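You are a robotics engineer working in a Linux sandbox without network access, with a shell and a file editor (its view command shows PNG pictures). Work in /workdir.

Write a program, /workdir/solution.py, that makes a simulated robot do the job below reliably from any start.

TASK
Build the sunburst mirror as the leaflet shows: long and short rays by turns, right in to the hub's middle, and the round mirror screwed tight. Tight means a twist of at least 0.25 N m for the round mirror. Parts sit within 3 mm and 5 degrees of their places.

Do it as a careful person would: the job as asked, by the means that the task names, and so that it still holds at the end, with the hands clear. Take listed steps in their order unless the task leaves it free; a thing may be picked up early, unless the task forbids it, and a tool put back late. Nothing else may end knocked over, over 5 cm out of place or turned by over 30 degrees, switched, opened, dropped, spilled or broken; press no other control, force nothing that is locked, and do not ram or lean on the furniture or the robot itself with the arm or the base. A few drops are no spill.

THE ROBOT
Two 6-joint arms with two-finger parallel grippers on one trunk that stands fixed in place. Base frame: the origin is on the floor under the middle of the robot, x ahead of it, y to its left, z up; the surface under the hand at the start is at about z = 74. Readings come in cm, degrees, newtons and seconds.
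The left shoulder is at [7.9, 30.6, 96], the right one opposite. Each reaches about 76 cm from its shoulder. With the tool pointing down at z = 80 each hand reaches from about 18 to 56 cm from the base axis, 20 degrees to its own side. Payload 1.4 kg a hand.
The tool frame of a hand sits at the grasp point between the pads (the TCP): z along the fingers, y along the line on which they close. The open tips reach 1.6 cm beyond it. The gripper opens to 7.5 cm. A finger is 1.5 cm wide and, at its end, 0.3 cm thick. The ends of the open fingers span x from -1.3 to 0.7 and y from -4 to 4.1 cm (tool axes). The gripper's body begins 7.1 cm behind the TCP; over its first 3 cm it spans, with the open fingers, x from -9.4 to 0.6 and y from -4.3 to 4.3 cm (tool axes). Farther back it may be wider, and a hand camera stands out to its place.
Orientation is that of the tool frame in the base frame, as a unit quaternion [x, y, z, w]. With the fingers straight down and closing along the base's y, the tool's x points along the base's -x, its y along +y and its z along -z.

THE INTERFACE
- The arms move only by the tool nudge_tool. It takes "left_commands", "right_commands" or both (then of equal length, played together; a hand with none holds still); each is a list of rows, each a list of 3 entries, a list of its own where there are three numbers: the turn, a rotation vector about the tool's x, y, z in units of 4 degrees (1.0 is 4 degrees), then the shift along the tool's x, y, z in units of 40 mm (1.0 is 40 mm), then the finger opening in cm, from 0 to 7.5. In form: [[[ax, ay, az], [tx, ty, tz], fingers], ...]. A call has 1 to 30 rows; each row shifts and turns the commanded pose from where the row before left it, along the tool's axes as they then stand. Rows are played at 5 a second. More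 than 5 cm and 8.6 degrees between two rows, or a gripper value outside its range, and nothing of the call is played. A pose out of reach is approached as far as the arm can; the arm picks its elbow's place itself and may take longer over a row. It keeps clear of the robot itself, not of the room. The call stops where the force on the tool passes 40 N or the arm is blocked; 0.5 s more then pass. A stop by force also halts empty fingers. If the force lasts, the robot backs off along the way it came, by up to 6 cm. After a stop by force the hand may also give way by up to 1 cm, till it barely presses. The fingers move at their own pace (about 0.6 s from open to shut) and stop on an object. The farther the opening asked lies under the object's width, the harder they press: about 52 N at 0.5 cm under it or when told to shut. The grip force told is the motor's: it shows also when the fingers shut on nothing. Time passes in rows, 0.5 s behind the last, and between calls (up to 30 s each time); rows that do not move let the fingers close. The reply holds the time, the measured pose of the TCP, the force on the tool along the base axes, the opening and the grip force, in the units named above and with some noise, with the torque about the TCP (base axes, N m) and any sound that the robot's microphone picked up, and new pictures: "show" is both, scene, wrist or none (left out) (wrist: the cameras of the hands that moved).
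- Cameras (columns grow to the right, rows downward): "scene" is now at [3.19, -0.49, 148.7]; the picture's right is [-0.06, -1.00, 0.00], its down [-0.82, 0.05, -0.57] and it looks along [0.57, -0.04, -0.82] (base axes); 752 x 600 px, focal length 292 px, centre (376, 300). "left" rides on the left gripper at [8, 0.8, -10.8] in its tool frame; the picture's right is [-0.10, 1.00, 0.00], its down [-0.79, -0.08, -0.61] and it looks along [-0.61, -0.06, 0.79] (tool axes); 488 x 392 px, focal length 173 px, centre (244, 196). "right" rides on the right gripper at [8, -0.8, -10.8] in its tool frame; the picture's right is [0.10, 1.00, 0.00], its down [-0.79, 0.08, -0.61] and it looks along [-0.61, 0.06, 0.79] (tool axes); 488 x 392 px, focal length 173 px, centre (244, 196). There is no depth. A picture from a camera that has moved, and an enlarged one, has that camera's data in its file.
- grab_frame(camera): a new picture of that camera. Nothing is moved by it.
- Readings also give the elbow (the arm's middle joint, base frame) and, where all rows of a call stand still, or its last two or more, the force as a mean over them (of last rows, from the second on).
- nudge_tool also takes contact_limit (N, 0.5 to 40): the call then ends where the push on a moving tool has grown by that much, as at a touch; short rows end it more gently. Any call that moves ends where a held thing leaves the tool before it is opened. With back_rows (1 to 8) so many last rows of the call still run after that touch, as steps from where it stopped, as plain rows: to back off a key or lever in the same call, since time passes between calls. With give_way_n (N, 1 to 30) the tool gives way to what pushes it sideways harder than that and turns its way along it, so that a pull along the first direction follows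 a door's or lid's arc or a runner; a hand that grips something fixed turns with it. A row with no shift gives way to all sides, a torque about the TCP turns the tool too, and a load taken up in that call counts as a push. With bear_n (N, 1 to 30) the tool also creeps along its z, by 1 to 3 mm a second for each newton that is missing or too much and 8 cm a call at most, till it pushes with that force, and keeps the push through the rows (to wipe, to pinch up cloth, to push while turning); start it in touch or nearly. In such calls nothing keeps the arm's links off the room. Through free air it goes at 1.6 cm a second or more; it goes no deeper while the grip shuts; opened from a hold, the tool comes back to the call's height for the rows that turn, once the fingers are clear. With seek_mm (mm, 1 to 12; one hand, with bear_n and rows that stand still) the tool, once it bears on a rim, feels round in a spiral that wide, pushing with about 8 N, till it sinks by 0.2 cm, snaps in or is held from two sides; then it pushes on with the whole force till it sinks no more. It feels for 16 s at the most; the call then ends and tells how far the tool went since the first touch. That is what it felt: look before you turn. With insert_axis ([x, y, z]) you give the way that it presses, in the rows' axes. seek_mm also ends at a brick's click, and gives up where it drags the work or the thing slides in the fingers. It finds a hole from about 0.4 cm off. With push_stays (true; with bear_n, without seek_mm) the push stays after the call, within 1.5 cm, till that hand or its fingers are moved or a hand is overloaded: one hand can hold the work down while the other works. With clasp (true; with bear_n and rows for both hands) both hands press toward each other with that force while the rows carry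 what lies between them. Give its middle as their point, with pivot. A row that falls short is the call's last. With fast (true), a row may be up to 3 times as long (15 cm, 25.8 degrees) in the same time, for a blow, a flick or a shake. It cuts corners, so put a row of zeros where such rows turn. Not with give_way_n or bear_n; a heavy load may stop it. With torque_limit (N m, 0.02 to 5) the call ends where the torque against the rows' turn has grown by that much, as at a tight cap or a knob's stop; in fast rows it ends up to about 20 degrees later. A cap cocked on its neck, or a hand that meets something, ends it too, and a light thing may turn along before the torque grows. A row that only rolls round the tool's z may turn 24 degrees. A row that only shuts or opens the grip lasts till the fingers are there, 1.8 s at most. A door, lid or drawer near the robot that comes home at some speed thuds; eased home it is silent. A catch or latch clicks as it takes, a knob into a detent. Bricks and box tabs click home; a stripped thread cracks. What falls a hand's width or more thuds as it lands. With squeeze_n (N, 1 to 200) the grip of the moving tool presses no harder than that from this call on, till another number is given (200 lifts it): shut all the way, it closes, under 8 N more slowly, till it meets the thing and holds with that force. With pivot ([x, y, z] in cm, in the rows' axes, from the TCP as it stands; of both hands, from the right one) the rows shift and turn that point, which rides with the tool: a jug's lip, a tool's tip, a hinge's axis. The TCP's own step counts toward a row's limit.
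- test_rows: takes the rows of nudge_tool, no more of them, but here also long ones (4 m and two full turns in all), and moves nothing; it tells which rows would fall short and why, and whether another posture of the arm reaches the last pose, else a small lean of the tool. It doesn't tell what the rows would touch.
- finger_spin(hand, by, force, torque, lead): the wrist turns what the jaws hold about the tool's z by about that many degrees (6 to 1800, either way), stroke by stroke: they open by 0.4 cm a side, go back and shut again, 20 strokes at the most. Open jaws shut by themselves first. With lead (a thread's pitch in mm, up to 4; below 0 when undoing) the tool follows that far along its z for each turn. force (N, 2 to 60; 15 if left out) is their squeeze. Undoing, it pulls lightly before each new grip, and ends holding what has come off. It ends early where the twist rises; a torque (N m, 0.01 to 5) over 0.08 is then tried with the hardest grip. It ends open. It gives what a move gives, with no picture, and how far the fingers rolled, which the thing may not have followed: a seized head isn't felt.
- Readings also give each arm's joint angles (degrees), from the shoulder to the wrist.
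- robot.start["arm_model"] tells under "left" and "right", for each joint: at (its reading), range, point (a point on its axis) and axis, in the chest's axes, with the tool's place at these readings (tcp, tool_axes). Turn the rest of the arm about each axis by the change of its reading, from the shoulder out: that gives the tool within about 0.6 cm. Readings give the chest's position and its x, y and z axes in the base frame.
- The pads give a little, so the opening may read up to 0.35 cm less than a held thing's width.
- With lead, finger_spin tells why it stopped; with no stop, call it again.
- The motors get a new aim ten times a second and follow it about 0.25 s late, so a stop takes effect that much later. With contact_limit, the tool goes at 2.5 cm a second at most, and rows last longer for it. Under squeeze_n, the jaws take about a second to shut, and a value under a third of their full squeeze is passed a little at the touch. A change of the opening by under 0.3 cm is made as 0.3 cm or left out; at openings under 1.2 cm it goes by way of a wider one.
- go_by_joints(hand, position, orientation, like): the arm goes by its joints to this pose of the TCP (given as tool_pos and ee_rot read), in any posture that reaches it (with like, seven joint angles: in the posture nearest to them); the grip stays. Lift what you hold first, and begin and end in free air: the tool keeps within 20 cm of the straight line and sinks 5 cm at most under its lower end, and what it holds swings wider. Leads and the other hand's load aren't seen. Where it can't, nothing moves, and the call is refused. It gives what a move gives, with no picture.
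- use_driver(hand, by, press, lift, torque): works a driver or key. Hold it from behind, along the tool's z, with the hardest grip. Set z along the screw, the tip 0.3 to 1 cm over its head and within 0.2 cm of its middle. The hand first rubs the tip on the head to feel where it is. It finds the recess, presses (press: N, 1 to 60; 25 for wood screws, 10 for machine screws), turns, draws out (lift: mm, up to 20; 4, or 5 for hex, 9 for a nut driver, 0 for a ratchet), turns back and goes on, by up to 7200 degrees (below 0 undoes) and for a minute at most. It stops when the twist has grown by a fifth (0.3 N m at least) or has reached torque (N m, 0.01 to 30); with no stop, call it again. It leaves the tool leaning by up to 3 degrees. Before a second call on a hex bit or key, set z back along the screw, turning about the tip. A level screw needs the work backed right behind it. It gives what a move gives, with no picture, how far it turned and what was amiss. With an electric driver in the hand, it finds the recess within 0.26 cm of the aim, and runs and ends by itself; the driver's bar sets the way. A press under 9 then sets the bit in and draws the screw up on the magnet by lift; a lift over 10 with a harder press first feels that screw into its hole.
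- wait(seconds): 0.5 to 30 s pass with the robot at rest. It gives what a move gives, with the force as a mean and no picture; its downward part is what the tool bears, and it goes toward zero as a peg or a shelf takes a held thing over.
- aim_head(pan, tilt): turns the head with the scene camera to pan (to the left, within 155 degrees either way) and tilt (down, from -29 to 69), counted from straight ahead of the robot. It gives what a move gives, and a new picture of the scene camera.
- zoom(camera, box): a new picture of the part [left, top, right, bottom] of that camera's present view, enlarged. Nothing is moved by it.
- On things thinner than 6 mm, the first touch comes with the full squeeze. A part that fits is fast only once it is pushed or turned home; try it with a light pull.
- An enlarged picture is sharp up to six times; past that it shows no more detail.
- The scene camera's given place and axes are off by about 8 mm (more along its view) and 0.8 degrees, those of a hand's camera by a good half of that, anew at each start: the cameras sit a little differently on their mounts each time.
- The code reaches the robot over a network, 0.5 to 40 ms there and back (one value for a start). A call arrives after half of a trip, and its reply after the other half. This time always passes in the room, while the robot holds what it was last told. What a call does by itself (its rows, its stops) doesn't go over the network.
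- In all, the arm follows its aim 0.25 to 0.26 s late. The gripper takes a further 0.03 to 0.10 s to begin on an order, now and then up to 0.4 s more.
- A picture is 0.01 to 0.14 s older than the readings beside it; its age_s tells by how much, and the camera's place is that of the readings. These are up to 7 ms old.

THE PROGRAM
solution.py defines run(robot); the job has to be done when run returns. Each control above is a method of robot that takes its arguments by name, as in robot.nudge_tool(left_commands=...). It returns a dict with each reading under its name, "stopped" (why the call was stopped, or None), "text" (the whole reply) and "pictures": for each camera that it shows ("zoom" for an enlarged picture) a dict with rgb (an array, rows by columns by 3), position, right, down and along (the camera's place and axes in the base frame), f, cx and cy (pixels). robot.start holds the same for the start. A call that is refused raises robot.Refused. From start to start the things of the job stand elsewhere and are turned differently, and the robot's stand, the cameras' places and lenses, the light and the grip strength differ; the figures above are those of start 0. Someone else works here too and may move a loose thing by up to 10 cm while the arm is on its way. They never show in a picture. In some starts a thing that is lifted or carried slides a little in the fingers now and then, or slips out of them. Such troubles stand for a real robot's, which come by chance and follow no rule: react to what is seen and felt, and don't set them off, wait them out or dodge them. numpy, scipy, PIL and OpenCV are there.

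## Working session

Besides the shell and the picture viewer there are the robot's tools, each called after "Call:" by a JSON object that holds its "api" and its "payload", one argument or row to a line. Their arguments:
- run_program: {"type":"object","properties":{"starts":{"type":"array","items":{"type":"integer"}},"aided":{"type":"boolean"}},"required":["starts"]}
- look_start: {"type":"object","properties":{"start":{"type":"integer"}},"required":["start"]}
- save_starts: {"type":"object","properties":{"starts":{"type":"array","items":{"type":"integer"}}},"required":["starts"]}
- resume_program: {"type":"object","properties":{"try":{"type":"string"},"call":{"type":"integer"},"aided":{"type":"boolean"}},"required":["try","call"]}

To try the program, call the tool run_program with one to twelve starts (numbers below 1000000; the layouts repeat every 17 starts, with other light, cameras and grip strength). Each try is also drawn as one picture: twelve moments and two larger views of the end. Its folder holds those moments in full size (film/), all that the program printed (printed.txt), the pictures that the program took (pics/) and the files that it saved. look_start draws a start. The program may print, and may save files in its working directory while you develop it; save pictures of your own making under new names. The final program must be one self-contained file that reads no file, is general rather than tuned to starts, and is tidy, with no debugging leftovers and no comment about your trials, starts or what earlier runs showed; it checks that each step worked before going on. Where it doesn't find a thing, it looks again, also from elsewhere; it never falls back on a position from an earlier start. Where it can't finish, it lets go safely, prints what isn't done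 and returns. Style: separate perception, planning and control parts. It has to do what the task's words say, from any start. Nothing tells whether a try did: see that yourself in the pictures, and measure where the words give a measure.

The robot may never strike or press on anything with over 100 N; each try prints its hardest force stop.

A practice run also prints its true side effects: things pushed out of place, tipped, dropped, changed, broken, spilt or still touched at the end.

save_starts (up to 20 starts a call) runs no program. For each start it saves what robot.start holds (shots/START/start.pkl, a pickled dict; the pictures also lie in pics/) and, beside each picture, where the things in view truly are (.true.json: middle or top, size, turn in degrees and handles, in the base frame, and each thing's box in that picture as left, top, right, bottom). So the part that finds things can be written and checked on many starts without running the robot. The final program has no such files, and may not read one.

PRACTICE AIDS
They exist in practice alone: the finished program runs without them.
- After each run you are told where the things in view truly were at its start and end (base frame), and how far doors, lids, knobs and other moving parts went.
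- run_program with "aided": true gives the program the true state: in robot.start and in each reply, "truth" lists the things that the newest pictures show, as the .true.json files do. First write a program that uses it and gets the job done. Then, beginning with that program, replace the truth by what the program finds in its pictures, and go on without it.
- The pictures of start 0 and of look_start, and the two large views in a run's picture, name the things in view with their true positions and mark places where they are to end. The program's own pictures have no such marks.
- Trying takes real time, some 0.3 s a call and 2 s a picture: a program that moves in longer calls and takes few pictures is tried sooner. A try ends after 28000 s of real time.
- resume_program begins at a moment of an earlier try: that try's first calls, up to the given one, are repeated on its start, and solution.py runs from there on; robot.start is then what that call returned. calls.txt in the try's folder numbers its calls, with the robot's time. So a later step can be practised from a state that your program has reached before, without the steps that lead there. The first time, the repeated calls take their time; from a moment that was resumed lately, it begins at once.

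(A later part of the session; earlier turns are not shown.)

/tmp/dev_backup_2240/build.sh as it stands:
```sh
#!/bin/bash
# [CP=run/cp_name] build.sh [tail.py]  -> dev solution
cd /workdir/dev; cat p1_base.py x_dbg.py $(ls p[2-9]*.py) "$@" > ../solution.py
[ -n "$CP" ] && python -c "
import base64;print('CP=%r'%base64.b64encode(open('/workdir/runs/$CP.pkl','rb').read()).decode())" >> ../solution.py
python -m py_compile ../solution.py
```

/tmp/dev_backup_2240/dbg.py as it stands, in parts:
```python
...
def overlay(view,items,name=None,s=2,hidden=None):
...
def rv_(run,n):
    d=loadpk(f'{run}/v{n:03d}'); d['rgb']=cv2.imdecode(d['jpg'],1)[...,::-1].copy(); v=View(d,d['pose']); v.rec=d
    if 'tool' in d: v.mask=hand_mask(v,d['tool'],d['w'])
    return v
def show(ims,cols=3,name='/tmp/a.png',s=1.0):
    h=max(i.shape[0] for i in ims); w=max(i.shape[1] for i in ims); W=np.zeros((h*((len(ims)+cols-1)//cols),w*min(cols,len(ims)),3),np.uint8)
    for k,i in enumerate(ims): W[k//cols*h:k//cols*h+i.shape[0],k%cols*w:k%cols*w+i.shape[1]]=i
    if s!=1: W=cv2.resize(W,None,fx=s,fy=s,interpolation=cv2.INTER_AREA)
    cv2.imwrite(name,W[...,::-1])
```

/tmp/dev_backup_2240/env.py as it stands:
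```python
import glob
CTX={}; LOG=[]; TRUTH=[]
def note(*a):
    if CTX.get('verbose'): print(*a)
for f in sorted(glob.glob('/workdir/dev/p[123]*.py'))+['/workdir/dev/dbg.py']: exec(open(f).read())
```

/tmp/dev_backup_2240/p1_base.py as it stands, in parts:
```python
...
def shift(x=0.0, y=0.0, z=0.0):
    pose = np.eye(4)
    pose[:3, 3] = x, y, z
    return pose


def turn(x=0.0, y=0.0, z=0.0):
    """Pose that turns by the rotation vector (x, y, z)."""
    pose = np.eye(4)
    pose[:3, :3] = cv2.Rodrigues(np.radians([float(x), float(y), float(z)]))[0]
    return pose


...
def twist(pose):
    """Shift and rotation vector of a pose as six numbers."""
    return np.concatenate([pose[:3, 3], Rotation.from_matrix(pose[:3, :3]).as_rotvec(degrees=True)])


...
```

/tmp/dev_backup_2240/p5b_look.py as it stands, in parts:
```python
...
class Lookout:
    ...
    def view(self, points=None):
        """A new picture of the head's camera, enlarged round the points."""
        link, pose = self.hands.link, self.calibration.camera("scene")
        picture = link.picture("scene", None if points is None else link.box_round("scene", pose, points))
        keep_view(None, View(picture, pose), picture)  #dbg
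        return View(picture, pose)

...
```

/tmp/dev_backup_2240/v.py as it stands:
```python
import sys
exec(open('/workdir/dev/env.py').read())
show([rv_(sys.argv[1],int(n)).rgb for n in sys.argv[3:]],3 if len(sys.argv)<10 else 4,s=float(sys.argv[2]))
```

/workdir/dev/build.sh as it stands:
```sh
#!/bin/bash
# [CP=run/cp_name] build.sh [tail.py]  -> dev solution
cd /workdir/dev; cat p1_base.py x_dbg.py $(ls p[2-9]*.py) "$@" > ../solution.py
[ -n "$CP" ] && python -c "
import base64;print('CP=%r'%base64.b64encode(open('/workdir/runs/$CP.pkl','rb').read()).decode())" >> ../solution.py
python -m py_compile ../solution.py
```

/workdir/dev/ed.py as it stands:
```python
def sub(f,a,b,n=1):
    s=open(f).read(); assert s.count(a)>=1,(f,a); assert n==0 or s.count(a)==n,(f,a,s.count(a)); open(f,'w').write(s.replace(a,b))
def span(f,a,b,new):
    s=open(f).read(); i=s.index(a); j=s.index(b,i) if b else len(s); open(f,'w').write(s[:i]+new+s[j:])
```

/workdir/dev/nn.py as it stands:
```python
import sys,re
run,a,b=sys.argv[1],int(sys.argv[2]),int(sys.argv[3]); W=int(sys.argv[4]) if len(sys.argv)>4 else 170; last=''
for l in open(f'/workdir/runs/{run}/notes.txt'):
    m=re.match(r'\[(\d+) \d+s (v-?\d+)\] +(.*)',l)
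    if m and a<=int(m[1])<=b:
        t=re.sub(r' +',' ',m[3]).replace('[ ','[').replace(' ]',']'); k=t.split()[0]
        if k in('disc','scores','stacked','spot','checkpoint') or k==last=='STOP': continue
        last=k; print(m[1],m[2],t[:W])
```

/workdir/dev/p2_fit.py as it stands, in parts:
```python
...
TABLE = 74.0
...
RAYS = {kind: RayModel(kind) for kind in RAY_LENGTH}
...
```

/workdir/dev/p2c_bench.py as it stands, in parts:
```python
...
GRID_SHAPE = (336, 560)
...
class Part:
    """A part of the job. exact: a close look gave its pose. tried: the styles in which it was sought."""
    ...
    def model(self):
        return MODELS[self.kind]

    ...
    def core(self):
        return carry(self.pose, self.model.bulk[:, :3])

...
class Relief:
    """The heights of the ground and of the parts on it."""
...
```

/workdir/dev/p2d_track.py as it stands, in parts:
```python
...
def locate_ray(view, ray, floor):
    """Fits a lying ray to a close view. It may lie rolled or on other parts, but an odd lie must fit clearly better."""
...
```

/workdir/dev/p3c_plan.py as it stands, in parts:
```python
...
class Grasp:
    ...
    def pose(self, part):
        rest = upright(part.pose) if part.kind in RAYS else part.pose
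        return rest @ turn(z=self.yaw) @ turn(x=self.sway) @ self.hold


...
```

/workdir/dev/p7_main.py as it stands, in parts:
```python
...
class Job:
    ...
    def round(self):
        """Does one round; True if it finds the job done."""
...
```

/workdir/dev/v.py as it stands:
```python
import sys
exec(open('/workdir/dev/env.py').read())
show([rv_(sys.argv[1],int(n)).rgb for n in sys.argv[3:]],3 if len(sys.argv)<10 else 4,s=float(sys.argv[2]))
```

View /tmp/a.png

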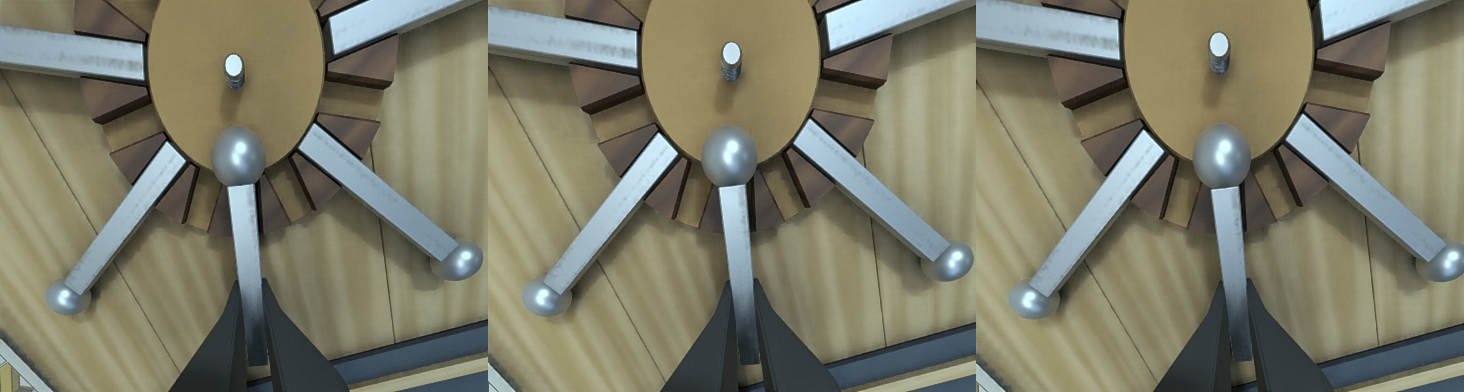

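```bash
cd /workdir/dev; cat p2d_track.py; python3 nn.py 045_start66 238 249 170 | grep -v -E ' seat |TRUE|check' | tail -5; python3 v.py 045_start66 1 74 75
```

```text
# ---------------------------------------------------------------------------
# Perception: close looks with a hand's camera
# ---------------------------------------------------------------------------

WIDE = (0.7, 0.5, 0.4, 0.3, 0.2, 0.1, 0.06, 0.06)
NARROW = (0.2, 0.15, 0.1, 0.06, 0.06)
MIRROR_SEAT = 2.4
ODD_LIES = ((0.0, 0.0, 0.0), (0.5, 0.0, 0.06), (-0.5, 0.0, 0.06), (1.1, 0.0, 0.08),
            (0.5, 7.0, 0.12), (0.5, -7.0, 0.12), (1.0, 14.0, 0.12), (1.0, -14.0, 0.12))
ODD_ROLLS = ((0.0, 0.0), (45.0, 0.0), (22.0, 0.04), (-22.0, 0.04))
STACK_HEIGHTS = {"plate": (PLATE_SEAT,), "mirror": (MIRROR_SEAT, 2.7, 3.0)}


def outline_points(part, margin):
    """Points round a part, to aim a camera by."""
    points = carry(part.pose, part.model.hull)
    return np.concatenate([points + offset for offset in np.r_[np.eye(3), -np.eye(3)] * margin])


def levelled(pose):
    """The pose of a round part, set level if it is nearly so."""
    return pose if tilt_of(pose) > 4.5 else shift(*place_of(pose))


def locate_ray(view, ray, floor):
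    """Fits a lying ray to a close view. It may lie rolled or on other parts, but an odd lie must fit clearly better."""
    pivot, doubt = (ray.model.length / 2, 0.0, 0.0), [0.5, 0.5, 0.4, 2.0, 1.2, 2.0]
    moves = moves_about(pivot, np.linspace(-1.3, 1.3, 14), np.linspace(-1.3, 1.3, 14), np.linspace(-6.0, 6.0, 7))
    middle, best = upright(ray.pose) @ shift(*pivot), (-1.0, None)
    for (rise, pitch, odd_lie), (roll, odd_roll) in itertools.product(ODD_LIES, ODD_ROLLS):
        if best[0] < 0.9 - odd_lie - odd_roll:
            pose = shift(z=rise) @ middle @ turn(y=pitch) @ inverse(shift(*pivot)) @ turn(x=roll)
            pose = scan(view, ray.model, pose, turn(x=-roll) @ moves @ turn(x=roll), 0.2)
            fit = fit_pose([view], ray.model, pose, doubt, (0.3,) + NARROW, None, pivot)
            sunk = max(0.0, -0.5 - floor.clearance(carry(fit.pose, ray.model.hull)))
            score = fit.support * min(fit.count / 25.0, 1.0) - odd_lie - odd_roll - 0.3 * sunk
            best = max(best, (score, fit), key=lambda option: option[0])
    return best[1]


def locate_disc(view, part):
    """Fits the lying plate or mirror to a close view."""
    guesses = [shift(x, y, z) @ part.pose for z in (0.0, -0.8, 0.8) for x in (0.0, -0.7, 0.7) for y in (0.0, -0.7, 0.7)]
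    fit = best_fit(view, part.model, guesses, [1.0, 1.0, 0.4, 3.0, 3.0, 0.01], WIDE, enough=0.85)
    fit.pose = levelled(fit.pose)
    return fit


def locate_held_ray(view, kind, tool, held):
    """Fits the ray in the fingers; where it doesn't fit as it was taken, it may have slid or tipped."""
    pivot = carry(inverse(held), PINCH - [0.0, 0.0, 0.5]) * [1, 0, 0]

    def slid(alongs, rises, pitches):
        return [tool @ held @ shift(*pivot + [x, 0.0, z]) @ turn(y=pitch) @ shift(*-pivot)
                for x, z, pitch in itertools.product(alongs, rises, pitches)]

    fit = best_fit(view, RAYS[kind], slid((0.0, -0.3, 0.3), [0.0], [0.0]), [0.3, 0.1, 0.12, 0.5, 1.2, 0.5], NARROW, None, pivot)
    if fit.support < 0.85:
        guesses = slid((0.0, -0.6, 0.6, -1.2, 1.2), (0.0, -0.5), (0.0, -7.0, 7.0, 15.0))
        other = best_fit(view, RAYS[kind], guesses, [0.5, 0.1, 0.3, 1.0, 4.0, 0.5], WIDE[2:], None, pivot)
        gripped = carry(inverse(tool) @ other.pose, pivot)[2] < FINGER_END + BAR_HALF
        end = RAYS[kind].ball if held[0, 0] > 0 else np.array([0.0, 0.0, BAR_HALF])
        before, after = carry(fit.pose, end) - view.eye, carry(other.pose, end) - view.eye
        plain = norm(np.cross(unit(before), after)) > 0.25  # a shift along the line of sight hardly shows
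        fit = other if gripped and other.support > fit.support + (0.1 if plain else 0.28) else fit
    return fit


def locate_held_disc(view, model, tool, held):
    """Fits the plate or the mirror in the fingers."""
    doubt = [0.3, 0.3, 0.2, 1.5, 1.5, 0.01]
    fit = fit_pose([view], model, tool @ held, doubt, (0.4, 0.3) + NARROW)
    if fit.support < 0.75:
        guesses = [tool @ shift(x, 0.0, z) @ shift(*PINCH) @ turn(y=pitch) @ shift(*-PINCH) @ held
                   for x in (0.0, -0.6, 0.6) for z in (0.0, 0.5) for pitch in (0.0, -7.0, 7.0)]
        fit = best_fit(view, model, guesses + [fit.pose], [0.5, 0.5, 0.3, 3.0, 3.0, 0.01], WIDE[1:])
    return fit


def locate_seated_ray(view, hub, slot, kind, hidden, rise=0.0, roll=0.0):
    """Fits a ray that lies in or on this slot, with its blunt end so much too high; it may stand off the middle."""
    back, ball = inverse(hub), RAYS[kind].ball

    def sunk(points, eye):
        local = carry(back, points)
        return (np.hypot(local[:, 0], local[:, 1]) < HUB_RADIUS + 0.4) & (local[:, 2] < TOOTH_TOP) | hidden(points, eye)

    lie = shift(*ball) @ turn(y=math.degrees(rise / ball[0])) @ shift(*-ball) @ turn(x=roll)
    model, home, doubt = RAYS[kind], hub @ slot_pose(slot) @ lie, [0.4, 0.06, 0.04, 1.0, 0.3, 1.0]
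    gaps = np.arange(-0.1 - 0.5 * rise, 1.9, 0.1)
    moves = inverse(lie) @ moves_about((1.5, 0.0, 0.0), gaps, [0.0], np.linspace(-2.5, 2.5, 11)) @ lie
    fit = best_fit(view, model, [scan(view, model, home, moves, 0.1, sunk), home], doubt, NARROW, sunk)
    slides = moves_about((0.0, 0.0, 0.0), gaps - twist(inverse(home) @ fit.pose)[0], [0.0], [0.0])
    other = fit_pose([view], model, scan(view, model, fit.pose, slides, 0.1, sunk), doubt, NARROW, sunk)
    return other if other.support > fit.support else fit


def plate_on(hub):
    return Part("plate", hub @ shift(z=PLATE_SEAT))


def gap_in_slot(view, hub, slot, kind, covered):
    """How far the ray stands off the hub's middle; None unless the view shows it down in this slot, not on its rim."""
    pose, hidden = hub @ slot_pose(slot), shadows_of([plate_on(hub)] if covered else [])
    if not view.shows(view.project(carry(pose, np.r_[RAYS[kind].ball + ring(BALL, 0.0, 6), [[0.0, 0.0, BAR_HALF]]]))).all():
        return None
    fit = locate_seated_ray(view, hub, slot, kind, hidden)
    rival = max(locate_seated_ray(view, hub, slot, kind, hidden, *lie).support for lie in ((0.95, 0.0), (0.25, 45.0)))
    off = twist(inverse(pose) @ fit.pose)
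    note("    seat", slot, kind, "%.0f" % yaw_of(pose), off, fit.support, fit.count, rival)  #dbg
    seated = fit.support > max(0.62, rival + 0.03) and off[0] > -0.3 and abs(off[1]) < 0.18 and abs(off[5]) < 3.0
    return off[0] if seated else None


def find_stacked(view, hub, kind):
    """A list of the plate or the mirror if the view shows it on the stud, else an empty one."""
    guesses = [hub @ shift(z=height) for height in STACK_HEIGHTS[kind]]
    fit = best_fit(view, MODELS[kind], guesses, [0.15, 0.15, 0.1, 1.0, 1.0, 0.01], (0.3,) + NARROW)
    off = twist(inverse(hub) @ fit.pose)
    note("    stacked", kind, off, fit.support, fit.count)  #dbg
    level = norm(off[3:5]) < 4.0 and off[2] < max(STACK_HEIGHTS[kind]) + 0.3
    found = fit.support > 0.55 and norm(off[:2]) < 0.3 and level
    return [Part(kind, shift(*place_of(hub)[:2], TABLE + max(off[2], STACK_HEIGHTS[kind][0])))] if found else []


def locate_hub(view, pose, filled, hidden=None):
    """Fits the hub, with the rays that it holds, to a close view."""
    model = HubModel(filled)
    fit = fit_pose([view], model, pose, [0.5, 0.5, 0.2, 0.6, 0.6, 2.0], (0.5, 0.3, 0.2, 0.1, 0.06, 0.06), hidden)
    if fit.support < 0.75:
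        guesses = [pose @ shift(x, y, z) for x in (0.0, -0.7, 0.7) for y in (0.0, -0.7, 0.7) for z in (-0.3, 0.3)]
        fit = best_fit(view, model, guesses + [fit.pose], [0.7, 0.7, 0.4, 1.0, 1.0, 2.0], WIDE[1:], hidden)
    return fit


def locate_turned_hub(view, pose, filled, hidden):
    """Fits the hub under the plate when it may have turned by any angle."""
    model, doubt = HubModel(filled), [0.5, 0.5, 0.2, 0.6, 0.6, 3.0]
    fit = fit_pose([view], model, pose, doubt, WIDE[1:], hidden)
    if fit.support < 0.8:
        guesses = [pose @ turn(z=share * SLOT_STEP) for share in np.arange(-6, 6) / 6.0]
        fit = best_fit(view, model, guesses, doubt, WIDE, hidden)
    return fit


def follow_hub(view, pose, filled, hidden):
    """Corrects the pose of the hub when little of it but its rays shows."""
    offsets = np.r_[np.zeros((1, 3)), ring(0.25, 0.0, 4)]
    for more in (ring(0.6, 0.0, 8), ring(1.0, 0.0, 12), None):
        guesses = [pose @ shift(*offset) for offset in offsets]
        fit = best_fit(view, HubModel(filled), guesses, [0.25, 0.25, 0.08, 0.25, 0.25, 0.3], (0.25,) + NARROW, hidden)
        if fit.support > 0.75 or more is None:
            return fit
        offsets = np.r_[[carry(inverse(pose), place_of(fit.pose))], more]


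240 v72 long [19.35 37.19 74.51] ('left', False, -10.0, 0.0) -21.00 0.00 2.60 19.25
241 v73 see [1.66 -1.12 0.6 -0.33 6.79 5.77] 0.82 116 pitch -4.0 true tilt 5 dz 0.24
242 v73 long [18.62 35.46 75.82] ('left', False, -10.0, 0.0) -21.00 0.00 3.60 24.33
243 v74 see [-0.12 0.01 -0.49 -0.09 -0.27 0.22] 0.81 107 pitch -4.3 true tilt 5 dz 0.18
248 v74 width 1.08 [0.11 -0.06 -0.04 0.14 -0.01 -0.18] -21.00 3.60 24.43
```

View /tmp/a.png

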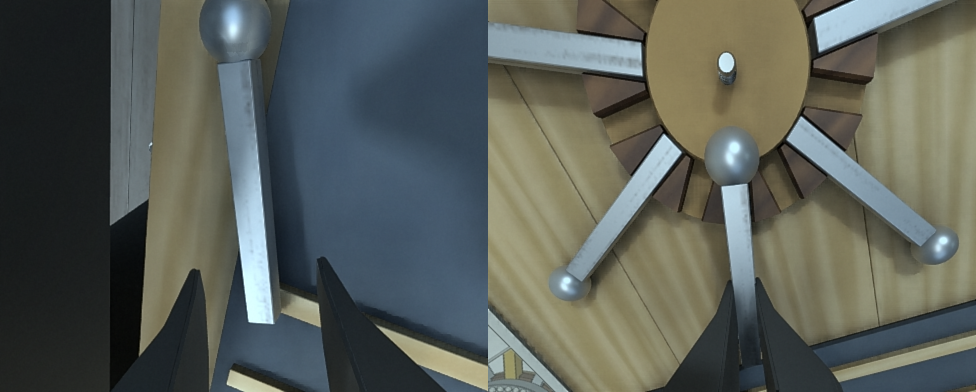

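```bash
cd /workdir/dev; cat p2e_survey.py
```

```text
# ---------------------------------------------------------------------------
# Perception: the survey of the table
# ---------------------------------------------------------------------------

MAP_LEVEL, FARTHEST = RACK_TOP, 80.0
STAMP = np.indices((65, 65)).transpose(1, 2, 0) * CELL - 32 * CELL


def ramp(values, low, high):
    return np.clip((values - low) / (high - low), 0.0, 1.0).astype(np.float32)


def filtered(grid, stamp):
    return cv2.filter2D(grid, -1, stamp.astype(np.float32), borderType=cv2.BORDER_CONSTANT)


def mean_of(cells):
    """A stamp that takes the mean over these of its cells."""
    return cells / cells.sum()


def band(inner, outer, centre=(0.0, 0.0)):
    radius = np.linalg.norm(STAMP - centre, axis=2)
    return (radius >= inner) & (radius <= outer)


def cleaned(cells, radius):
    """The cells without the specks and lines that are narrower than twice the radius."""
    return grown(grown(cells.astype(np.uint8), -radius), radius) > 0


def widened(cells, margin):
    return grown(cells.astype(np.uint8), margin) > 0


def peaks(score, least, count):
    """Column and row of the highest peaks, at least 1.5 cm apart."""
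    rows, columns = np.nonzero((score >= grown(score, 1.5)) & (score > least))
    return [(columns[k], rows[k]) for k in np.argsort(-score[rows, columns])[:count]]


def box_round(cells):
    return cv2.minAreaRect(np.argwhere(cells)[:, ::-1].astype(np.float32))


class Survey:
    """The table as seen from above, put together from one or more views, by its colours."""

    def __init__(self, views, earlier=None):
        self.views = views
        grid = np.dstack([*(np.indices(GRID_SHAPE) * CELL + GRID_CORNER[:, None, None]), np.full(GRID_SHAPE, MAP_LEVEL)])
        colours, self.seen = np.zeros((*GRID_SHAPE, 3), np.float32), np.zeros(GRID_SHAPE, bool)
        for view in views:
            pixels = view.project(grid)
            shown = view.shows(pixels)
            colours[shown] = view.colours(pixels)[shown]
            self.seen |= shown
        logs = np.log(colours + 4.0)
        tones = np.dstack([logs[..., 0] - logs[..., 1], logs[..., 2] - logs[..., 1], np.log(colours.mean(2) + 4.0)])
        woody = self.seen & (tones[..., 1] < -0.12) & (tones[..., 1] > -0.6) & (tones[..., 0] > 0.0)
        red, blue, light = (tones - np.median(tones[woody], axis=0)).transpose(2, 0, 1)
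        grey = ramp(blue, 0.1, 0.2) * ramp(red, -0.45, -0.3) * self.seen
        self.gold = ramp(-blue, 0.2, 0.45) * ramp(red, -0.2, -0.1)
        self.teal = ramp(-red, 0.35, 0.6)
        self.brown = ramp(red, 0.0, 0.1) * ramp(-light, 0.25, 0.5) * (1.0 - self.gold)
        self.silver = grey * ramp(light, -0.5, -0.25)
        self.slate = (grey > 0.5) & (light < -0.28)
        self.wood = (np.abs(red) < 0.13) & (np.abs(blue) < 0.13) & (light > -0.9) & (light < 0.45) & self.seen
        self.dbg = (red, blue, light, colours)  #dbg
        if earlier is None:
            self.map_table()
            self.map_floor([])
        else:
            self.field, self.floor = earlier.field & self.seen, earlier.floor

    def view_of(self, place):
        return min(self.views, key=lambda v: np.abs(v.project(place) / v.size - 0.5).max())

    def along_sight(self, place, height):
        """Where a thing that shows at this place of the map is, if it has this height."""
        eye = self.view_of(place).eye
        return eye + (place - eye) * (height - eye[2]) / (place[2] - eye[2])

    def footprint(self, parts, margin):
        """The cells of the map that show these parts."""
        covered = np.zeros(GRID_SHAPE, np.uint8)
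        for part in parts:
            for place, (radius, rise) in zip(part.core, part.model.bulk[:, 3:]):
                for level in (0.0, rise):
                    paint(covered, self.along_sight(place + [0.0, 0.0, level], MAP_LEVEL), radius + margin, 1)
        return covered > 0

    def map_table(self):
        """Marks the table's top and, as the place to search, all of it but the leaflet."""
        wood = cleaned(self.wood, 0.5)
        middle = wood[:, round(cell_of([0.0, -40.0])[0]):round(cell_of([0.0, 40.0])[0])]
        self.front = int(np.percentile(middle.argmax(0), 25)) + 2
        self.table = np.maximum.accumulate(wood, axis=0)
        self.table[:self.front] = False
        count, labels = cv2.connectedComponents(cleaned(widened(self.table & ~wood, 0.5), 2.75).astype(np.uint8))
        patches = [labels == label for label in range(1, count)]
        paper = np.any([patch & (patch.sum() * CELL ** 2 > 400.0) & (self.slate[patch].mean() < 0.15) for patch in patches], 0)
        self.paper = np.maximum.accumulate(paper, axis=0)
        self.field = ~widened(self.paper, 1.5)
        self.field[:max(self.front - 4, 0)] = False
        self.field[round(cell_of([FARTHEST, 0.0])[1]):] = False

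    def map_floor(self, parts):
        """Marks the heights of mats and racks, and where the signs stand."""
        top = self.field & (np.indices(GRID_SHAPE)[0] >= self.front + 2)
        slate = cleaned(self.slate & top & ~self.footprint(parts, 0.8), 0.5)
        wood = self.wood & top & ~self.footprint([part for part in parts if part.kind not in RAYS], 0.8)
        count, labels = cv2.connectedComponents(widened(slate, 4.0).astype(np.uint8))
        self.floor, self.signs = np.full(GRID_SHAPE, TABLE, np.float32), np.zeros(GRID_SHAPE, np.uint8)
        for label in range(1, count):
            box = box_round((labels == label) & slate)
            if 18.0 < min(box[1]) * CELL and max(box[1]) * CELL < 40.0:
                corners = np.array([self.along_sight(place_at(*c, MAP_LEVEL), MAT_TOP) for c in cv2.boxPoints(box)])
                mat = cv2.fillConvexPoly(np.zeros(GRID_SHAPE, np.uint8), np.round(cell_of(corners)).astype(np.int32), 1)
                self.floor[mat > 0] = MAT_TOP
                ends = corners[np.argsort(corners[:, 0])[2:]]
                cv2.line(self.signs, *np.round(cell_of(ends + [0.6, 0.0, 0.0])).astype(int).tolist(), 1, 2)
                self.map_rack(widened(mat, -0.75), wood, unit(ends[1] - ends[0]))

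    def map_rack(self, mat, wood, across):
        """Marks the rack: its two rails are the lanes along the mat that are mostly wood."""
        lanes = np.round(np.tensordot(across[:2], np.indices(GRID_SHAPE), 1)).astype(int)
        lanes -= lanes.min()
        rails = np.nonzero(np.bincount(lanes[mat], wood[mat]) * CELL > 9.0)[0]
        if len(rails) and np.ptp(rails) * CELL < 9.0:
            self.floor[mat & (lanes >= rails.min()) & (lanes <= rails.max())] = RACK_TOP

    def ground(self, parts):
        """The heights of all but these parts; an unknown thing counts as high as it can be."""
        known = self.wood | ~self.seen | self.footprint(parts, 0.8) | (grown(self.floor, 1.0) > TABLE)
        unknown = widened(widened(cleaned(self.table & ~known, 0.75) | self.paper, 1.5), -1.5)
        ground, depth = np.where(self.signs > 0, np.float32(SIGN_TOP), self.floor), np.zeros(GRID_SHAPE[1], np.float32)
        for row, present in zip(ground, unknown):
            depth = (depth + CELL) * present
            np.maximum(row, np.minimum(TABLE + 4.0 * depth, TALLEST), out=row)
        return ground

    def hub_places(self):
        """The places that look most like the hub's ring of teeth."""
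        score = filtered(self.brown, mean_of(band(4.4, 6.4)) - mean_of(band(0.0, 3.0) | band(7.6, 8.0)))
        return [self.along_sight(place_at(*cell, MAP_LEVEL), TABLE + TOOTH_TOP) - [0.0, 0.0, TOOTH_TOP]
                for cell in peaks(score * self.field, 0.12, 2)]

    def amiss(self, hub, filled):
        """The filled slots whose ray's ball doesn't show in its place, if the hub has this pose."""
        def share(slot, kind):
            ball = self.along_sight(carry(hub @ slot_pose(slot), RAYS[kind].ball), MAP_LEVEL)
            return lookup(self.teal if kind == "short" else self.silver, ball + ring(0.5, 0.0, 6)).mean()

        return [slot for slot, kind in filled.items() if share(slot, kind) < 0.4]

    def find_discs(self, kind, known, floor):
        """A list of the plate or the mirror where it rests on the floor; empty if it isn't seen."""
        model, free = MODELS[kind], self.field & ~self.footprint([part for part in known if part.kind == "short"], 0.3)
        if kind == "plate":
            score = filtered(self.silver, mean_of(band(3.2, 6.4)) - mean_of(band(7.3, 8.0)))
        else:
            score = filtered(self.gold * free, mean_of(band(2.2, 3.2)) - mean_of(band(0.0, 1.8) | band(3.8, 4.5)))
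        options = []
        for column, row in peaks(score * self.field, 0.45 if kind == "plate" else 0.12, 3):
            spot = place_at(column, row, MAP_LEVEL)
            middle = self.along_sight(spot, lookup(floor, spot) + model.balance[2])
            guesses = [resting(model, middle + offset, floor) for offset in np.r_[np.zeros((1, 3)), ring(0.7, 0.0, 4)]]
            fit = best_fit(self.view_of(spot), model, guesses, [1.0, 1.0, 0.02, 4.0, 4.0, 0.01], WIDE)
            options.append((fit.support + score[row, column], fit.pose))
            note("  disc", kind, spot[:2], score[row, column], fit.support, tilt_of(fit.pose))  #dbg
        merit, pose = max(options, key=lambda pair: pair[0], default=(0.0, None))
        return [Part(kind, levelled(pose))] if merit > 0.8 else []

    def ray_scores(self, kind, free):
        """For each cell, how well a ray with its middle there suits the colours, and its yaw."""
        length, yaws, scores = RAY_LENGTH[kind], np.arange(0.0, 360.0, 6.0), []
        bar_colour, ball_colour = (self.gold, self.teal) if kind == "short" else (self.silver, self.silver)
        for yaw in yaws:
            along, across = STAMP @ heading(yaw)[:2] + length / 2, np.abs(STAMP @ heading(yaw + 90.0)[:2])
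            beside, centre = (along > 0.0) & (along < length - 2 * BALL), heading(yaw)[:2] * (length / 2 - BALL)
            bar = filtered(bar_colour * free, mean_of(beside & (across < 0.5)) - mean_of(beside & (np.abs(across - 1.35) < 0.3)))
            ball = filtered(ball_colour * free, mean_of(band(0.0, BALL, centre) & (across > 0.5))
                            - mean_of(band(1.6, 2.1, centre) & ((along > length - BALL) | (across > 1.2))))
            scores.append(0.6 * bar + 0.4 * ball - np.maximum(0.3 - np.minimum(bar, ball), 0.0))
        return np.max(scores, 0), yaws[np.argmax(scores, 0)]

    def find_rays(self, kind, count, known, floor):
        """Up to so many rays of this kind that rest on the floor, apart from the known parts."""
        score, yaws = self.ray_scores(kind, ~self.footprint([part for part in known if part.kind in (kind, "plate")], 0.1))
        model, middle, rays = RAYS[kind], (RAY_LENGTH[kind] / 2, 0.0, 0.0), []
        moves = moves_about(middle, np.linspace(-0.8, 0.8, 11), np.linspace(-0.45, 0.45, 7), np.linspace(-4.5, 4.5, 7))
        note("  scores", kind, np.array([score[r, c] for c, r in peaks(score * self.field, 0.3, count + 3)]))  #dbg
        for column, row in peaks(score * self.field, 0.6, count + 6):
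            spot, yaw = place_at(column, row, MAP_LEVEL), yaws[row, column]
            level = carry(lying(kind, spot, yaw, floor), middle)[2] + 0.3 * (kind == "long")
            pose = scan(self.view_of(spot), model, lying(kind, self.along_sight(spot, level), yaw, floor), moves, 0.15)
            ray = Part(kind, lying(kind, carry(pose, middle), yaw_of(pose), floor))
            if len(rays) < count and not any(ray.overlaps(other) for other in rays + known):
                rays.append(ray)
        return rays

    def find_loose(self, bench):
        """Adds to the bench those of its missing parts that are seen."""
        floor = np.maximum(Relief(self.floor, bench.built()[1:]).heights,
                           np.minimum(Relief(self.floor, [bench.hub]).heights, TABLE + SLOT_FLOOR))
        for kind in ("plate", "long", "short", "mirror"):
            count = bench.lacking(kind) - len(bench.loose_of(kind))
            if count > 0 and kind in RAYS:
                bench.loose += self.find_rays(kind, count, bench.parts(), floor)
            elif count > 0:
                bench.loose += self.find_discs(kind, bench.parts(), floor)
```

```bash
cd /workdir/dev; cat > t82.py <<'E'
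import glob,re,pickle,numpy as np,collections
rows=[]
for f in sorted(glob.glob('/workdir/runs/04[0-9]_*/notes.txt')):
    side={}
    for l in open(f):
        m=re.match(r'\[(\d+) \S+ v(\d+)\]\s+seat (\d+) (\w+) (\S+) \[(.*?)\] (\S+) (\d+) (\S+)',l)
        if m:
            v=int(m.group(2))
            if v not in side: side[v]='side' in pickle.load(open(f[:-9]+'v%03d.pkl'%v,'rb'))
            off=np.array(m.group(6).split(),float)
            rows.append((f.split('/')[-2],v,side[v],int(m.group(3)),m.group(4),float(m.group(5)),off,float(m.group(7)),float(m.group(9))))
for hand in (False,True):
    R=[r for r in rows if r[2]==hand and r[7]>max(.62,r[8]+.03) and abs(r[6][1])<.18 and abs(r[6][5])<3]
    g=np.array([r[6][0] for r in R]); print('hand' if hand else 'head',len(g),np.percentile(g,[0.2,1,2,5,50]).round(2),'support',np.percentile([r[7] for r in R],[1,5,20,50]),'margin',np.percentile([r[7]-r[8] for r in R],[1,5,20,50]).round(2))
    for r in R:
        if r[6][0]<-0.17: print('  ',r[0],r[1],r[3],r[4],r[5],r[6],r[7],r[8])
E
python3 t82.py; grep 'seat 0 short' ../runs/045_start60/notes.txt | head -8 | cut -c1-120; cat p5b_look.py | sed -n 1,128p | grep -n -B3 -A25 'def survey'
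```

```text
head 2361 [-0.14 -0.12 -0.11 -0.07  0.01] support [0.71 0.81 0.88 0.94] margin [0.04 0.07 0.13 0.19]
   045_start60 149 0 short 3.0 [-0.26  0.12 -0.    0.18  0.08  0.35] 0.79 0.66
hand 92 [-0.12 -0.1  -0.09 -0.08  0.01] support [0.7191 0.7355 0.832  0.91  ] margin [0.04 0.05 0.07 0.14]
[542 924s v149]     seat 0 short 3 [-0.26  0.12 -0.    0.18  0.08  0.35] 0.79 50 0.66
[548 924s v155]     seat 0 short 3 [-0.26  0.04  0.   -0.28 -0.01  1.21] 0.80 51 0.77
[581 984s v158]     seat 0 short 3 [-0.27  0.1   0.   -0.08  0.02  0.6 ] 0.84 54 0.83
[584 993s v159]     seat 0 short 3 [-0.2  -0.22  0.02  0.51  0.09  2.13] 0.53 43 0.66
[586 998s v160]     seat 0 short 3 [-0.15 -0.04 -0.    0.28  0.05  2.4 ] 0.45 26 0.71
[591 1010s v162]     seat 0 short 3 [-0.19 -0.16  0.01  0.49  0.07  1.39] 0.57 40 0.63
[593 1015s v163]     seat 0 short 3 [ 0.15  0.01  0.    0.01 -0.    0.34] 0.77 57 0.86
[624 1065s v173]     seat 0 short 3 [-0.1   0.04 -0.    0.42  0.06 -0.33] 0.92 57 0.72
35-                return view, fit.pose
36-        raise Lost("the hub isn't seen")
37-
38:    def survey(self):
39-        """Finds the hub, the loose parts and the ground; gives the filled slots that don't look so."""
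40-        bench = self.bench
41-        survey = Survey([self.head.look()] + [self.head.look(tile) for tile in TILES])
42-        plates = survey.find_discs("plate", [], Relief(survey.floor, bench.built()[:1 + len(bench.filled)]).heights)
43-        view, hub = self.find_hub(survey, plates)
44-        hub = min((hub @ turn(z=steps * SLOT_STEP) for steps in sorted(range(-7, 7), key=abs)),
45-                  key=lambda pose: len(survey.amiss(pose, bench.filled)))
46-        plate = find_stacked(view, hub, "plate")
47-        mirror = find_stacked(view, hub, "mirror") if plate else []
48-        bench.hub = Part("hub", shift(*view.on_level(view.project(place_of(hub)), TABLE)) @ turn(z=yaw_of(hub)))
49-        earlier, complete = bench.loose, mirror or len(bench.filled) == SLOTS
50-        bench.stacked = plate + mirror if complete else []
51-        for _ in range(2):
52-            bench.loose = [] if complete else list(plate)
53-            survey.find_loose(bench)
54-            survey.map_floor(bench.parts())
55-        bench.table, bench.floor, bench.ground = survey.table, survey.floor, survey.ground(bench.parts())
56-        if not mirror:
57-            self.search(survey)
58-        for part in bench.loose:
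59-            part.recall(earlier)
60-        note("SURVEY", len(bench.filled), [p.kind for p in bench.stacked], {k: len(bench.loose_of(k)) for k in COUNTS}, "amiss", survey.amiss(hub, bench.filled)); audit(bench)  #dbg
61-        return survey.amiss(hub, bench.filled)
62-
63-    def search(self, survey):
```

```bash
cd /workdir/dev; cat > e81.py <<'E'
from ed import *
f='p2d_track.py'
sub(f,'and off[0] > -0.3 and','and off[0] > -0.18 and')
sub(f,'''def locate_ray(view, ray, floor):
    """Fits a lying ray to a close view. It may lie rolled or on other parts, but an odd lie must fit clearly better."""
''','''def locate_ray(view, ray, floor):
    """Fits a lying ray to a close view; its ball may be at the other end than was thought."""
    fit = fit_lying_ray(view, ray, floor)
    if fit.support < 0.9:
        other = fit_lying_ray(view, Part(ray.kind, fit.pose @ shift(ray.model.length) @ turn(z=180.0)), floor)
        fit = other if other.support > fit.support + 0.06 and other.count > 0.7 * fit.count else fit
    return fit


def fit_lying_ray(view, ray, floor):
    """A ray may lie rolled or on other parts, but an odd lie must fit clearly better."""
''')
E
python3 e81.py; ./build.sh; cat env.py envs.py | head -50; grep -n "def recall" -A16 p2c_bench.py; grep -n "def grasp_again" -A16 p3c_plan.py; grep -n "def upright" -A8 p*.py
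```

```text
import glob
CTX={}; LOG=[]; TRUTH=[]
def note(*a):
    if CTX.get('verbose'): print(*a)
for f in sorted(glob.glob('/workdir/dev/p[123]*.py'))+['/workdir/dev/dbg.py']: exec(open(f).read())
import glob,sys,os
os.chdir('/tmp')
exec(open('/workdir/solution.py').read()); exec(open('/workdir/dev/dbg.py').read())
def note(*a):
    if CTX.get('verbose'): print(*a)
def cp(name): return pickle.loads(zlib.decompress(open(f'/workdir/runs/{name}.pkl','rb').read()))
78:    def recall(self, earlier):
79-        """Takes over what was learnt about this part if it still lies as before."""
80-        for other in earlier:
81-            if other.kind == self.kind and np.abs(other.core - self.core)[:, :2].max() < 1.2:
82-                self.tried = other.tried
83-                if other.exact:
84-                    self.pose, self.exact = other.pose, True
85-
86-
87-class Relief:
88-    """The heights of the ground and of the parts on it."""
89-
90-    def __init__(self, ground, parts, margin=0.0):
91-        discs = [(*place[:2], place[2] + rise, radius) for part in parts
92-                 for place, (radius, rise) in zip(part.core, part.model.bulk[:, 3:])]
93-        heights = np.zeros_like(ground)
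94-        for disc in sorted(discs, key=lambda disc: disc[2]):
234:    def grasp_again(self, part, grasp):
235-        """The grasp of the same style that suits the part's new pose; None if there is none."""
236-        if part.kind not in RAYS:
237-            return grasp
238-        return next(iter(self.ray_grasps(part, [grasp.style], max(21.0, abs(grasp.sway) + 7.0), grasp.sway)), None)
239-
240-    def easiest_grasp(self, parts):
241-        """The part and the grasp that are best for just moving one of these parts; None if none can be taken."""
242-        options = [(part, grasp) for part in parts for grasp in (
243-            self.ray_grasps(part, self.styles(part, FAR_LEANS, (0.0, -0.8, -1.6)), 35.0) if part.kind in RAYS else self.disc_grasps(part))]
244-        return min(options, key=lambda option: option[1].cost, default=None)
245-
246-    def rake(self, part):
247-        """The arm and the first and last pose of its shut fingers that draw a far part nearer; None if there are none."""
248-        middle, hull = carry(part.pose, part.model.balance) - [0.0, 0.0, 0.3], carry(part.pose, part.model.hull)
249-        side = nearer_side(middle)
250-        inward, hand = unit((arm_root(side) - middle) * [1, 1, 0]), hand_points(0.0)
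p1_base.py:98:def upright(pose):
p1_base.py-99-    """The pose without its roll."""
p1_base.py-100-    return shift(*place_of(pose)) @ turn(z=yaw_of(pose)) @ turn(y=-math.degrees(math.asin(pose[2, 0])))
p1_base.py-101-
p1_base.py-102-
p1_base.py-103-def flat_distance(a, b):
p1_base.py-104-    return math.hypot(a[0] - b[0], a[1] - b[1])
p1_base.py-105-
p1_base.py-106-
```

```bash
cd /workdir/dev; sed -n 52,85p p2c_bench.py; grep -n "bulk" p2_fit.py; cat > t83.py <<'E'
exec(open('/workdir/dev/envs.py').read())
import time
sed=open('/workdir/dev/dbg.py').read()
files=sorted(glob.glob('/workdir/runs/04[45]_*/v*.pkl'))
n=0; floor=Relief(np.full(GRID_SHAPE,TABLE,np.float32),[],-1.0)
for f in files:
    d=pickle.load(open(f,'rb'))
    if 'guess' not in d or d['kind'] not in RAYS: continue
    n+=1
    if n%4 and '66/v07' not in f: continue
    view=load_view(f) if 'load_view' in globals() else None
    fit=fit_lying_ray(view,Part(d['kind'],d['guess']),floor)
    other=fit_lying_ray(view,Part(d['kind'],fit.pose@shift(RAYS[d['kind']].length)@turn(z=180.)),floor)
    if other.support>fit.support-0.06: print(f[14:],d['kind'],'%.2f %d | %.2f %d'%(fit.support,fit.count,other.support,other.count),flush=True)
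print(n)
E
grep -n "^def " dbg.py
```

```text
    pitches = np.concatenate([ring(size, 0.0, 24) for size in np.arange(0.0, 0.3, 0.02)])
    heights = (lookup(floor, middle + spread) - pitches @ spread.T).max(1)
    x, y, _ = np.degrees(pitches[heights.argmin()])
    return shift(*middle[:2], heights.min()) @ turn(y, -x)


class Part:
    """A part of the job. exact: a close look gave its pose. tried: the styles in which it was sought."""

    def __init__(self, kind, pose):
        self.kind, self.pose = kind, pose
        self.exact, self.tried = False, []

    @property
    def model(self):
        return MODELS[self.kind]

    @property
    def core(self):
        return carry(self.pose, self.model.bulk[:, :3])

    def overlaps(self, other):
        """Whether the other part is of this kind and takes up much the same room."""
        gaps = np.linalg.norm(self.core[:, None, :2] - other.core[:, :2], axis=2)
        return other.kind == self.kind and (gaps.min(1) < 0.9).mean() > 0.4

    def recall(self, earlier):
        """Takes over what was learnt about this part if it still lies as before."""
        for other in earlier:
            if other.kind == self.kind and np.abs(other.core - self.core)[:, :2].max() < 1.2:
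                self.tried = other.tried
                if other.exact:
                    self.pose, self.exact = other.pose, True

155:        self.bulk = np.array([[x, 0.0, 0.0, 0.7, BAR_HALF] for x in np.arange(0.5, self.bar_length, 0.6)]
192:        self.bulk = np.array([[0.0, 0.0, 0.0, self.radius, self.height]])
221:    bulk = np.array([[0.0, 0.0, 0.0, HUB_RADIUS, BOSS_TOP], [0.0, 0.0, 0.0, 0.5, STUD_TOP]])
3:def picpose(p):
5:def loadpk(n): return pickle.load(open(sorted(glob.glob('/workdir/runs/'+n+'.pkl'))[0],'rb'))
6:def loadv(n):
8:def overlay(view,items,name=None,s=2,hidden=None):
17:def rv_(run,n):
21:def show(ims,cols=3,name='/tmp/a.png',s=1.0):
```

```bash
cd /workdir/dev; sed -n 6,7p dbg.py; sed -n 17,20p dbg.py; sed -n 150,158p p2_fit.py
```

```text
def loadv(n):
    p=loadpk(n); v=View(p,picpose(p)); v.pic=p; return v
def rv_(run,n):
    d=loadpk(f'{run}/v{n:03d}'); d['rgb']=cv2.imdecode(d['jpg'],1)[...,::-1].copy(); v=View(d,d['pose']); v.rec=d
    if 'tool' in d: v.mask=hand_mask(v,d['tool'],d['w'])
    return v
        self.balance = np.array([0.58 * self.length, 0.0, 0.0])
        square = np.array([[0, -1, -1], [0, 1, -1], [0, 1, 1], [0, -1, 1]]) * BAR_HALF
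        bevel, self.ball_radius, self.ball_slack = RAY_LOOKS[kind]
        face = square * (1.0 - bevel / BAR_HALF)
        self.bar = Prism([face, face + [self.bar_length, 0, 0]], 0.3)
        self.bulk = np.array([[x, 0.0, 0.0, 0.7, BAR_HALF] for x in np.arange(0.5, self.bar_length, 0.6)]
                             + [[*self.ball, BALL, BALL]])
        self.hull = np.concatenate([square + [x, 0, 0] for x in np.arange(0.0, self.bar_length, 1.5)]
                                   + [self.ball + BALL * np.r_[ring(1.0, 0.0, 6), [[0, 0, -1]]]])
```

```bash
cd /workdir/dev; cat > e82.py <<'E'
from ed import *
sub('p2c_bench.py','''        """Takes over what was learnt about this part if it still lies as before."""
        for other in earlier:
            if other.kind == self.kind and np.abs(other.core - self.core)[:, :2].max() < 1.2:
''','''        """Takes over what was learnt about this part if it lies as before, or is a ray seen the wrong way round."""
        for other in earlier:
            ends, theirs = self.core[[0, -1], :2], other.core[[0, -1], :2]
            mistaken = self.kind in RAYS and other.exact and np.abs(theirs[::-1] - ends).max() < 3.0
            if other.kind == self.kind and (np.abs(theirs - ends).max() < 1.2 or mistaken):
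''')
E
python3 e82.py; ./build.sh; sed -i "s|view=load_view(f).*|view=rv_(f.split('/')[-2],int(f[-7:-4]))|" t83.py; time python3 t83.py
```

```text
044_start45/v070.pkl long 0.62 60 | 0.62 59
045_start56/v099.pkl long 0.63 75 | 0.62 59
045_start68/v061.pkl long 0.62 57 | 0.70 61
045_start71/v153.pkl short 0.75 60 | 0.72 53
280
real	1m22.997s
user	1m15.774s
sys	0m10.339s
```

```bash
cd /workdir/dev; cat > t84.py <<'E'
exec(open('/workdir/dev/envs.py').read())
floor=Relief(np.full(GRID_SHAPE,TABLE,np.float32),[],-1.0)
ims=[]
for run,n in [('045_start66',73),('045_start66',74),('045_start68',61),('044_start45',70),('045_start56',99),('045_start71',153)]:
    view=rv_(run,n); d=view.rec
    fit=fit_lying_ray(view,Part(d['kind'],d['guess']),floor)
    other=fit_lying_ray(view,Part(d['kind'],fit.pose@shift(RAYS[d['kind']].length)@turn(z=180.)),floor)
    print(run,n,d['kind'],'%.2f %d | %.2f %d'%(fit.support,fit.count,other.support,other.count),twist(fit.pose),twist(other.pose))
    ims.append(overlay(view,[(RAYS[d['kind']],fit.pose)],s=1))
show(ims)
E
python3 t84.py; sed -n 8,16p dbg.py
```

```text
045_start66 73 long 0.82 116 | 0.62 90 [ 18.62  35.46  75.41  -3.43  -2.84 -70.84] [ 22.6   24.13  76.33  -3.96   3.87 109.44]
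045_start66 74 long 0.81 107 | 0.59 57 [ 18.59  35.54  75.32  -3.67  -3.02 -70.61] [ 22.44  22.89  75.51  10.75  24.58 106.88]
045_start68 61 long 0.62 57 | 0.70 61 [49.11 17.36 76.31 -0.28 -0.42 75.99] [  52.13   29.53   76.39    0.11    0.16 -103.98]
044_start45 70 long 0.62 60 | 0.62 59 [ 40.23  31.91  77.91 -10.14   9.51  85.05] [ 41.11  43.05  75.48  -9.89  -9.32 -94.11]
045_start56 99 long 0.63 75 | 0.62 59 [ 29.23  23.06  76.25 -13.31 -21.72  82.77] [ 29.99  35.02  77.23   3.34   6.2  -94.3 ]
045_start71 153 short 0.75 60 | 0.72 53 [ 45.34 -30.3   75.16   3.58  -3.38  90.1 ] [ 45.3  -21.42  75.29   3.15   3.47 -90.  ]
def overlay(view,items,name=None,s=2,hidden=None):
    im=cv2.resize(view.rgb,None,fx=s,fy=s,interpolation=cv2.INTER_CUBIC); C=[(0,255,0),(255,0,255),(0,120,255),(255,0,0)]
    for k,(m,T) in enumerate(items):
        P=carry(T,m.edges(carry(inverse(T),view.eye))[:,:3])
        if hidden is not None: P=P[~hidden(P,view.eye)]
        for u in view.project(P):
            if abs(u).max()<3000: cv2.circle(im,tuple(np.round((u*s-.5)*16).astype(int).tolist()),16,C[k%4],-1,cv2.LINE_AA,4)
    if name: cv2.imwrite(name,im[...,::-1])
    return im
```

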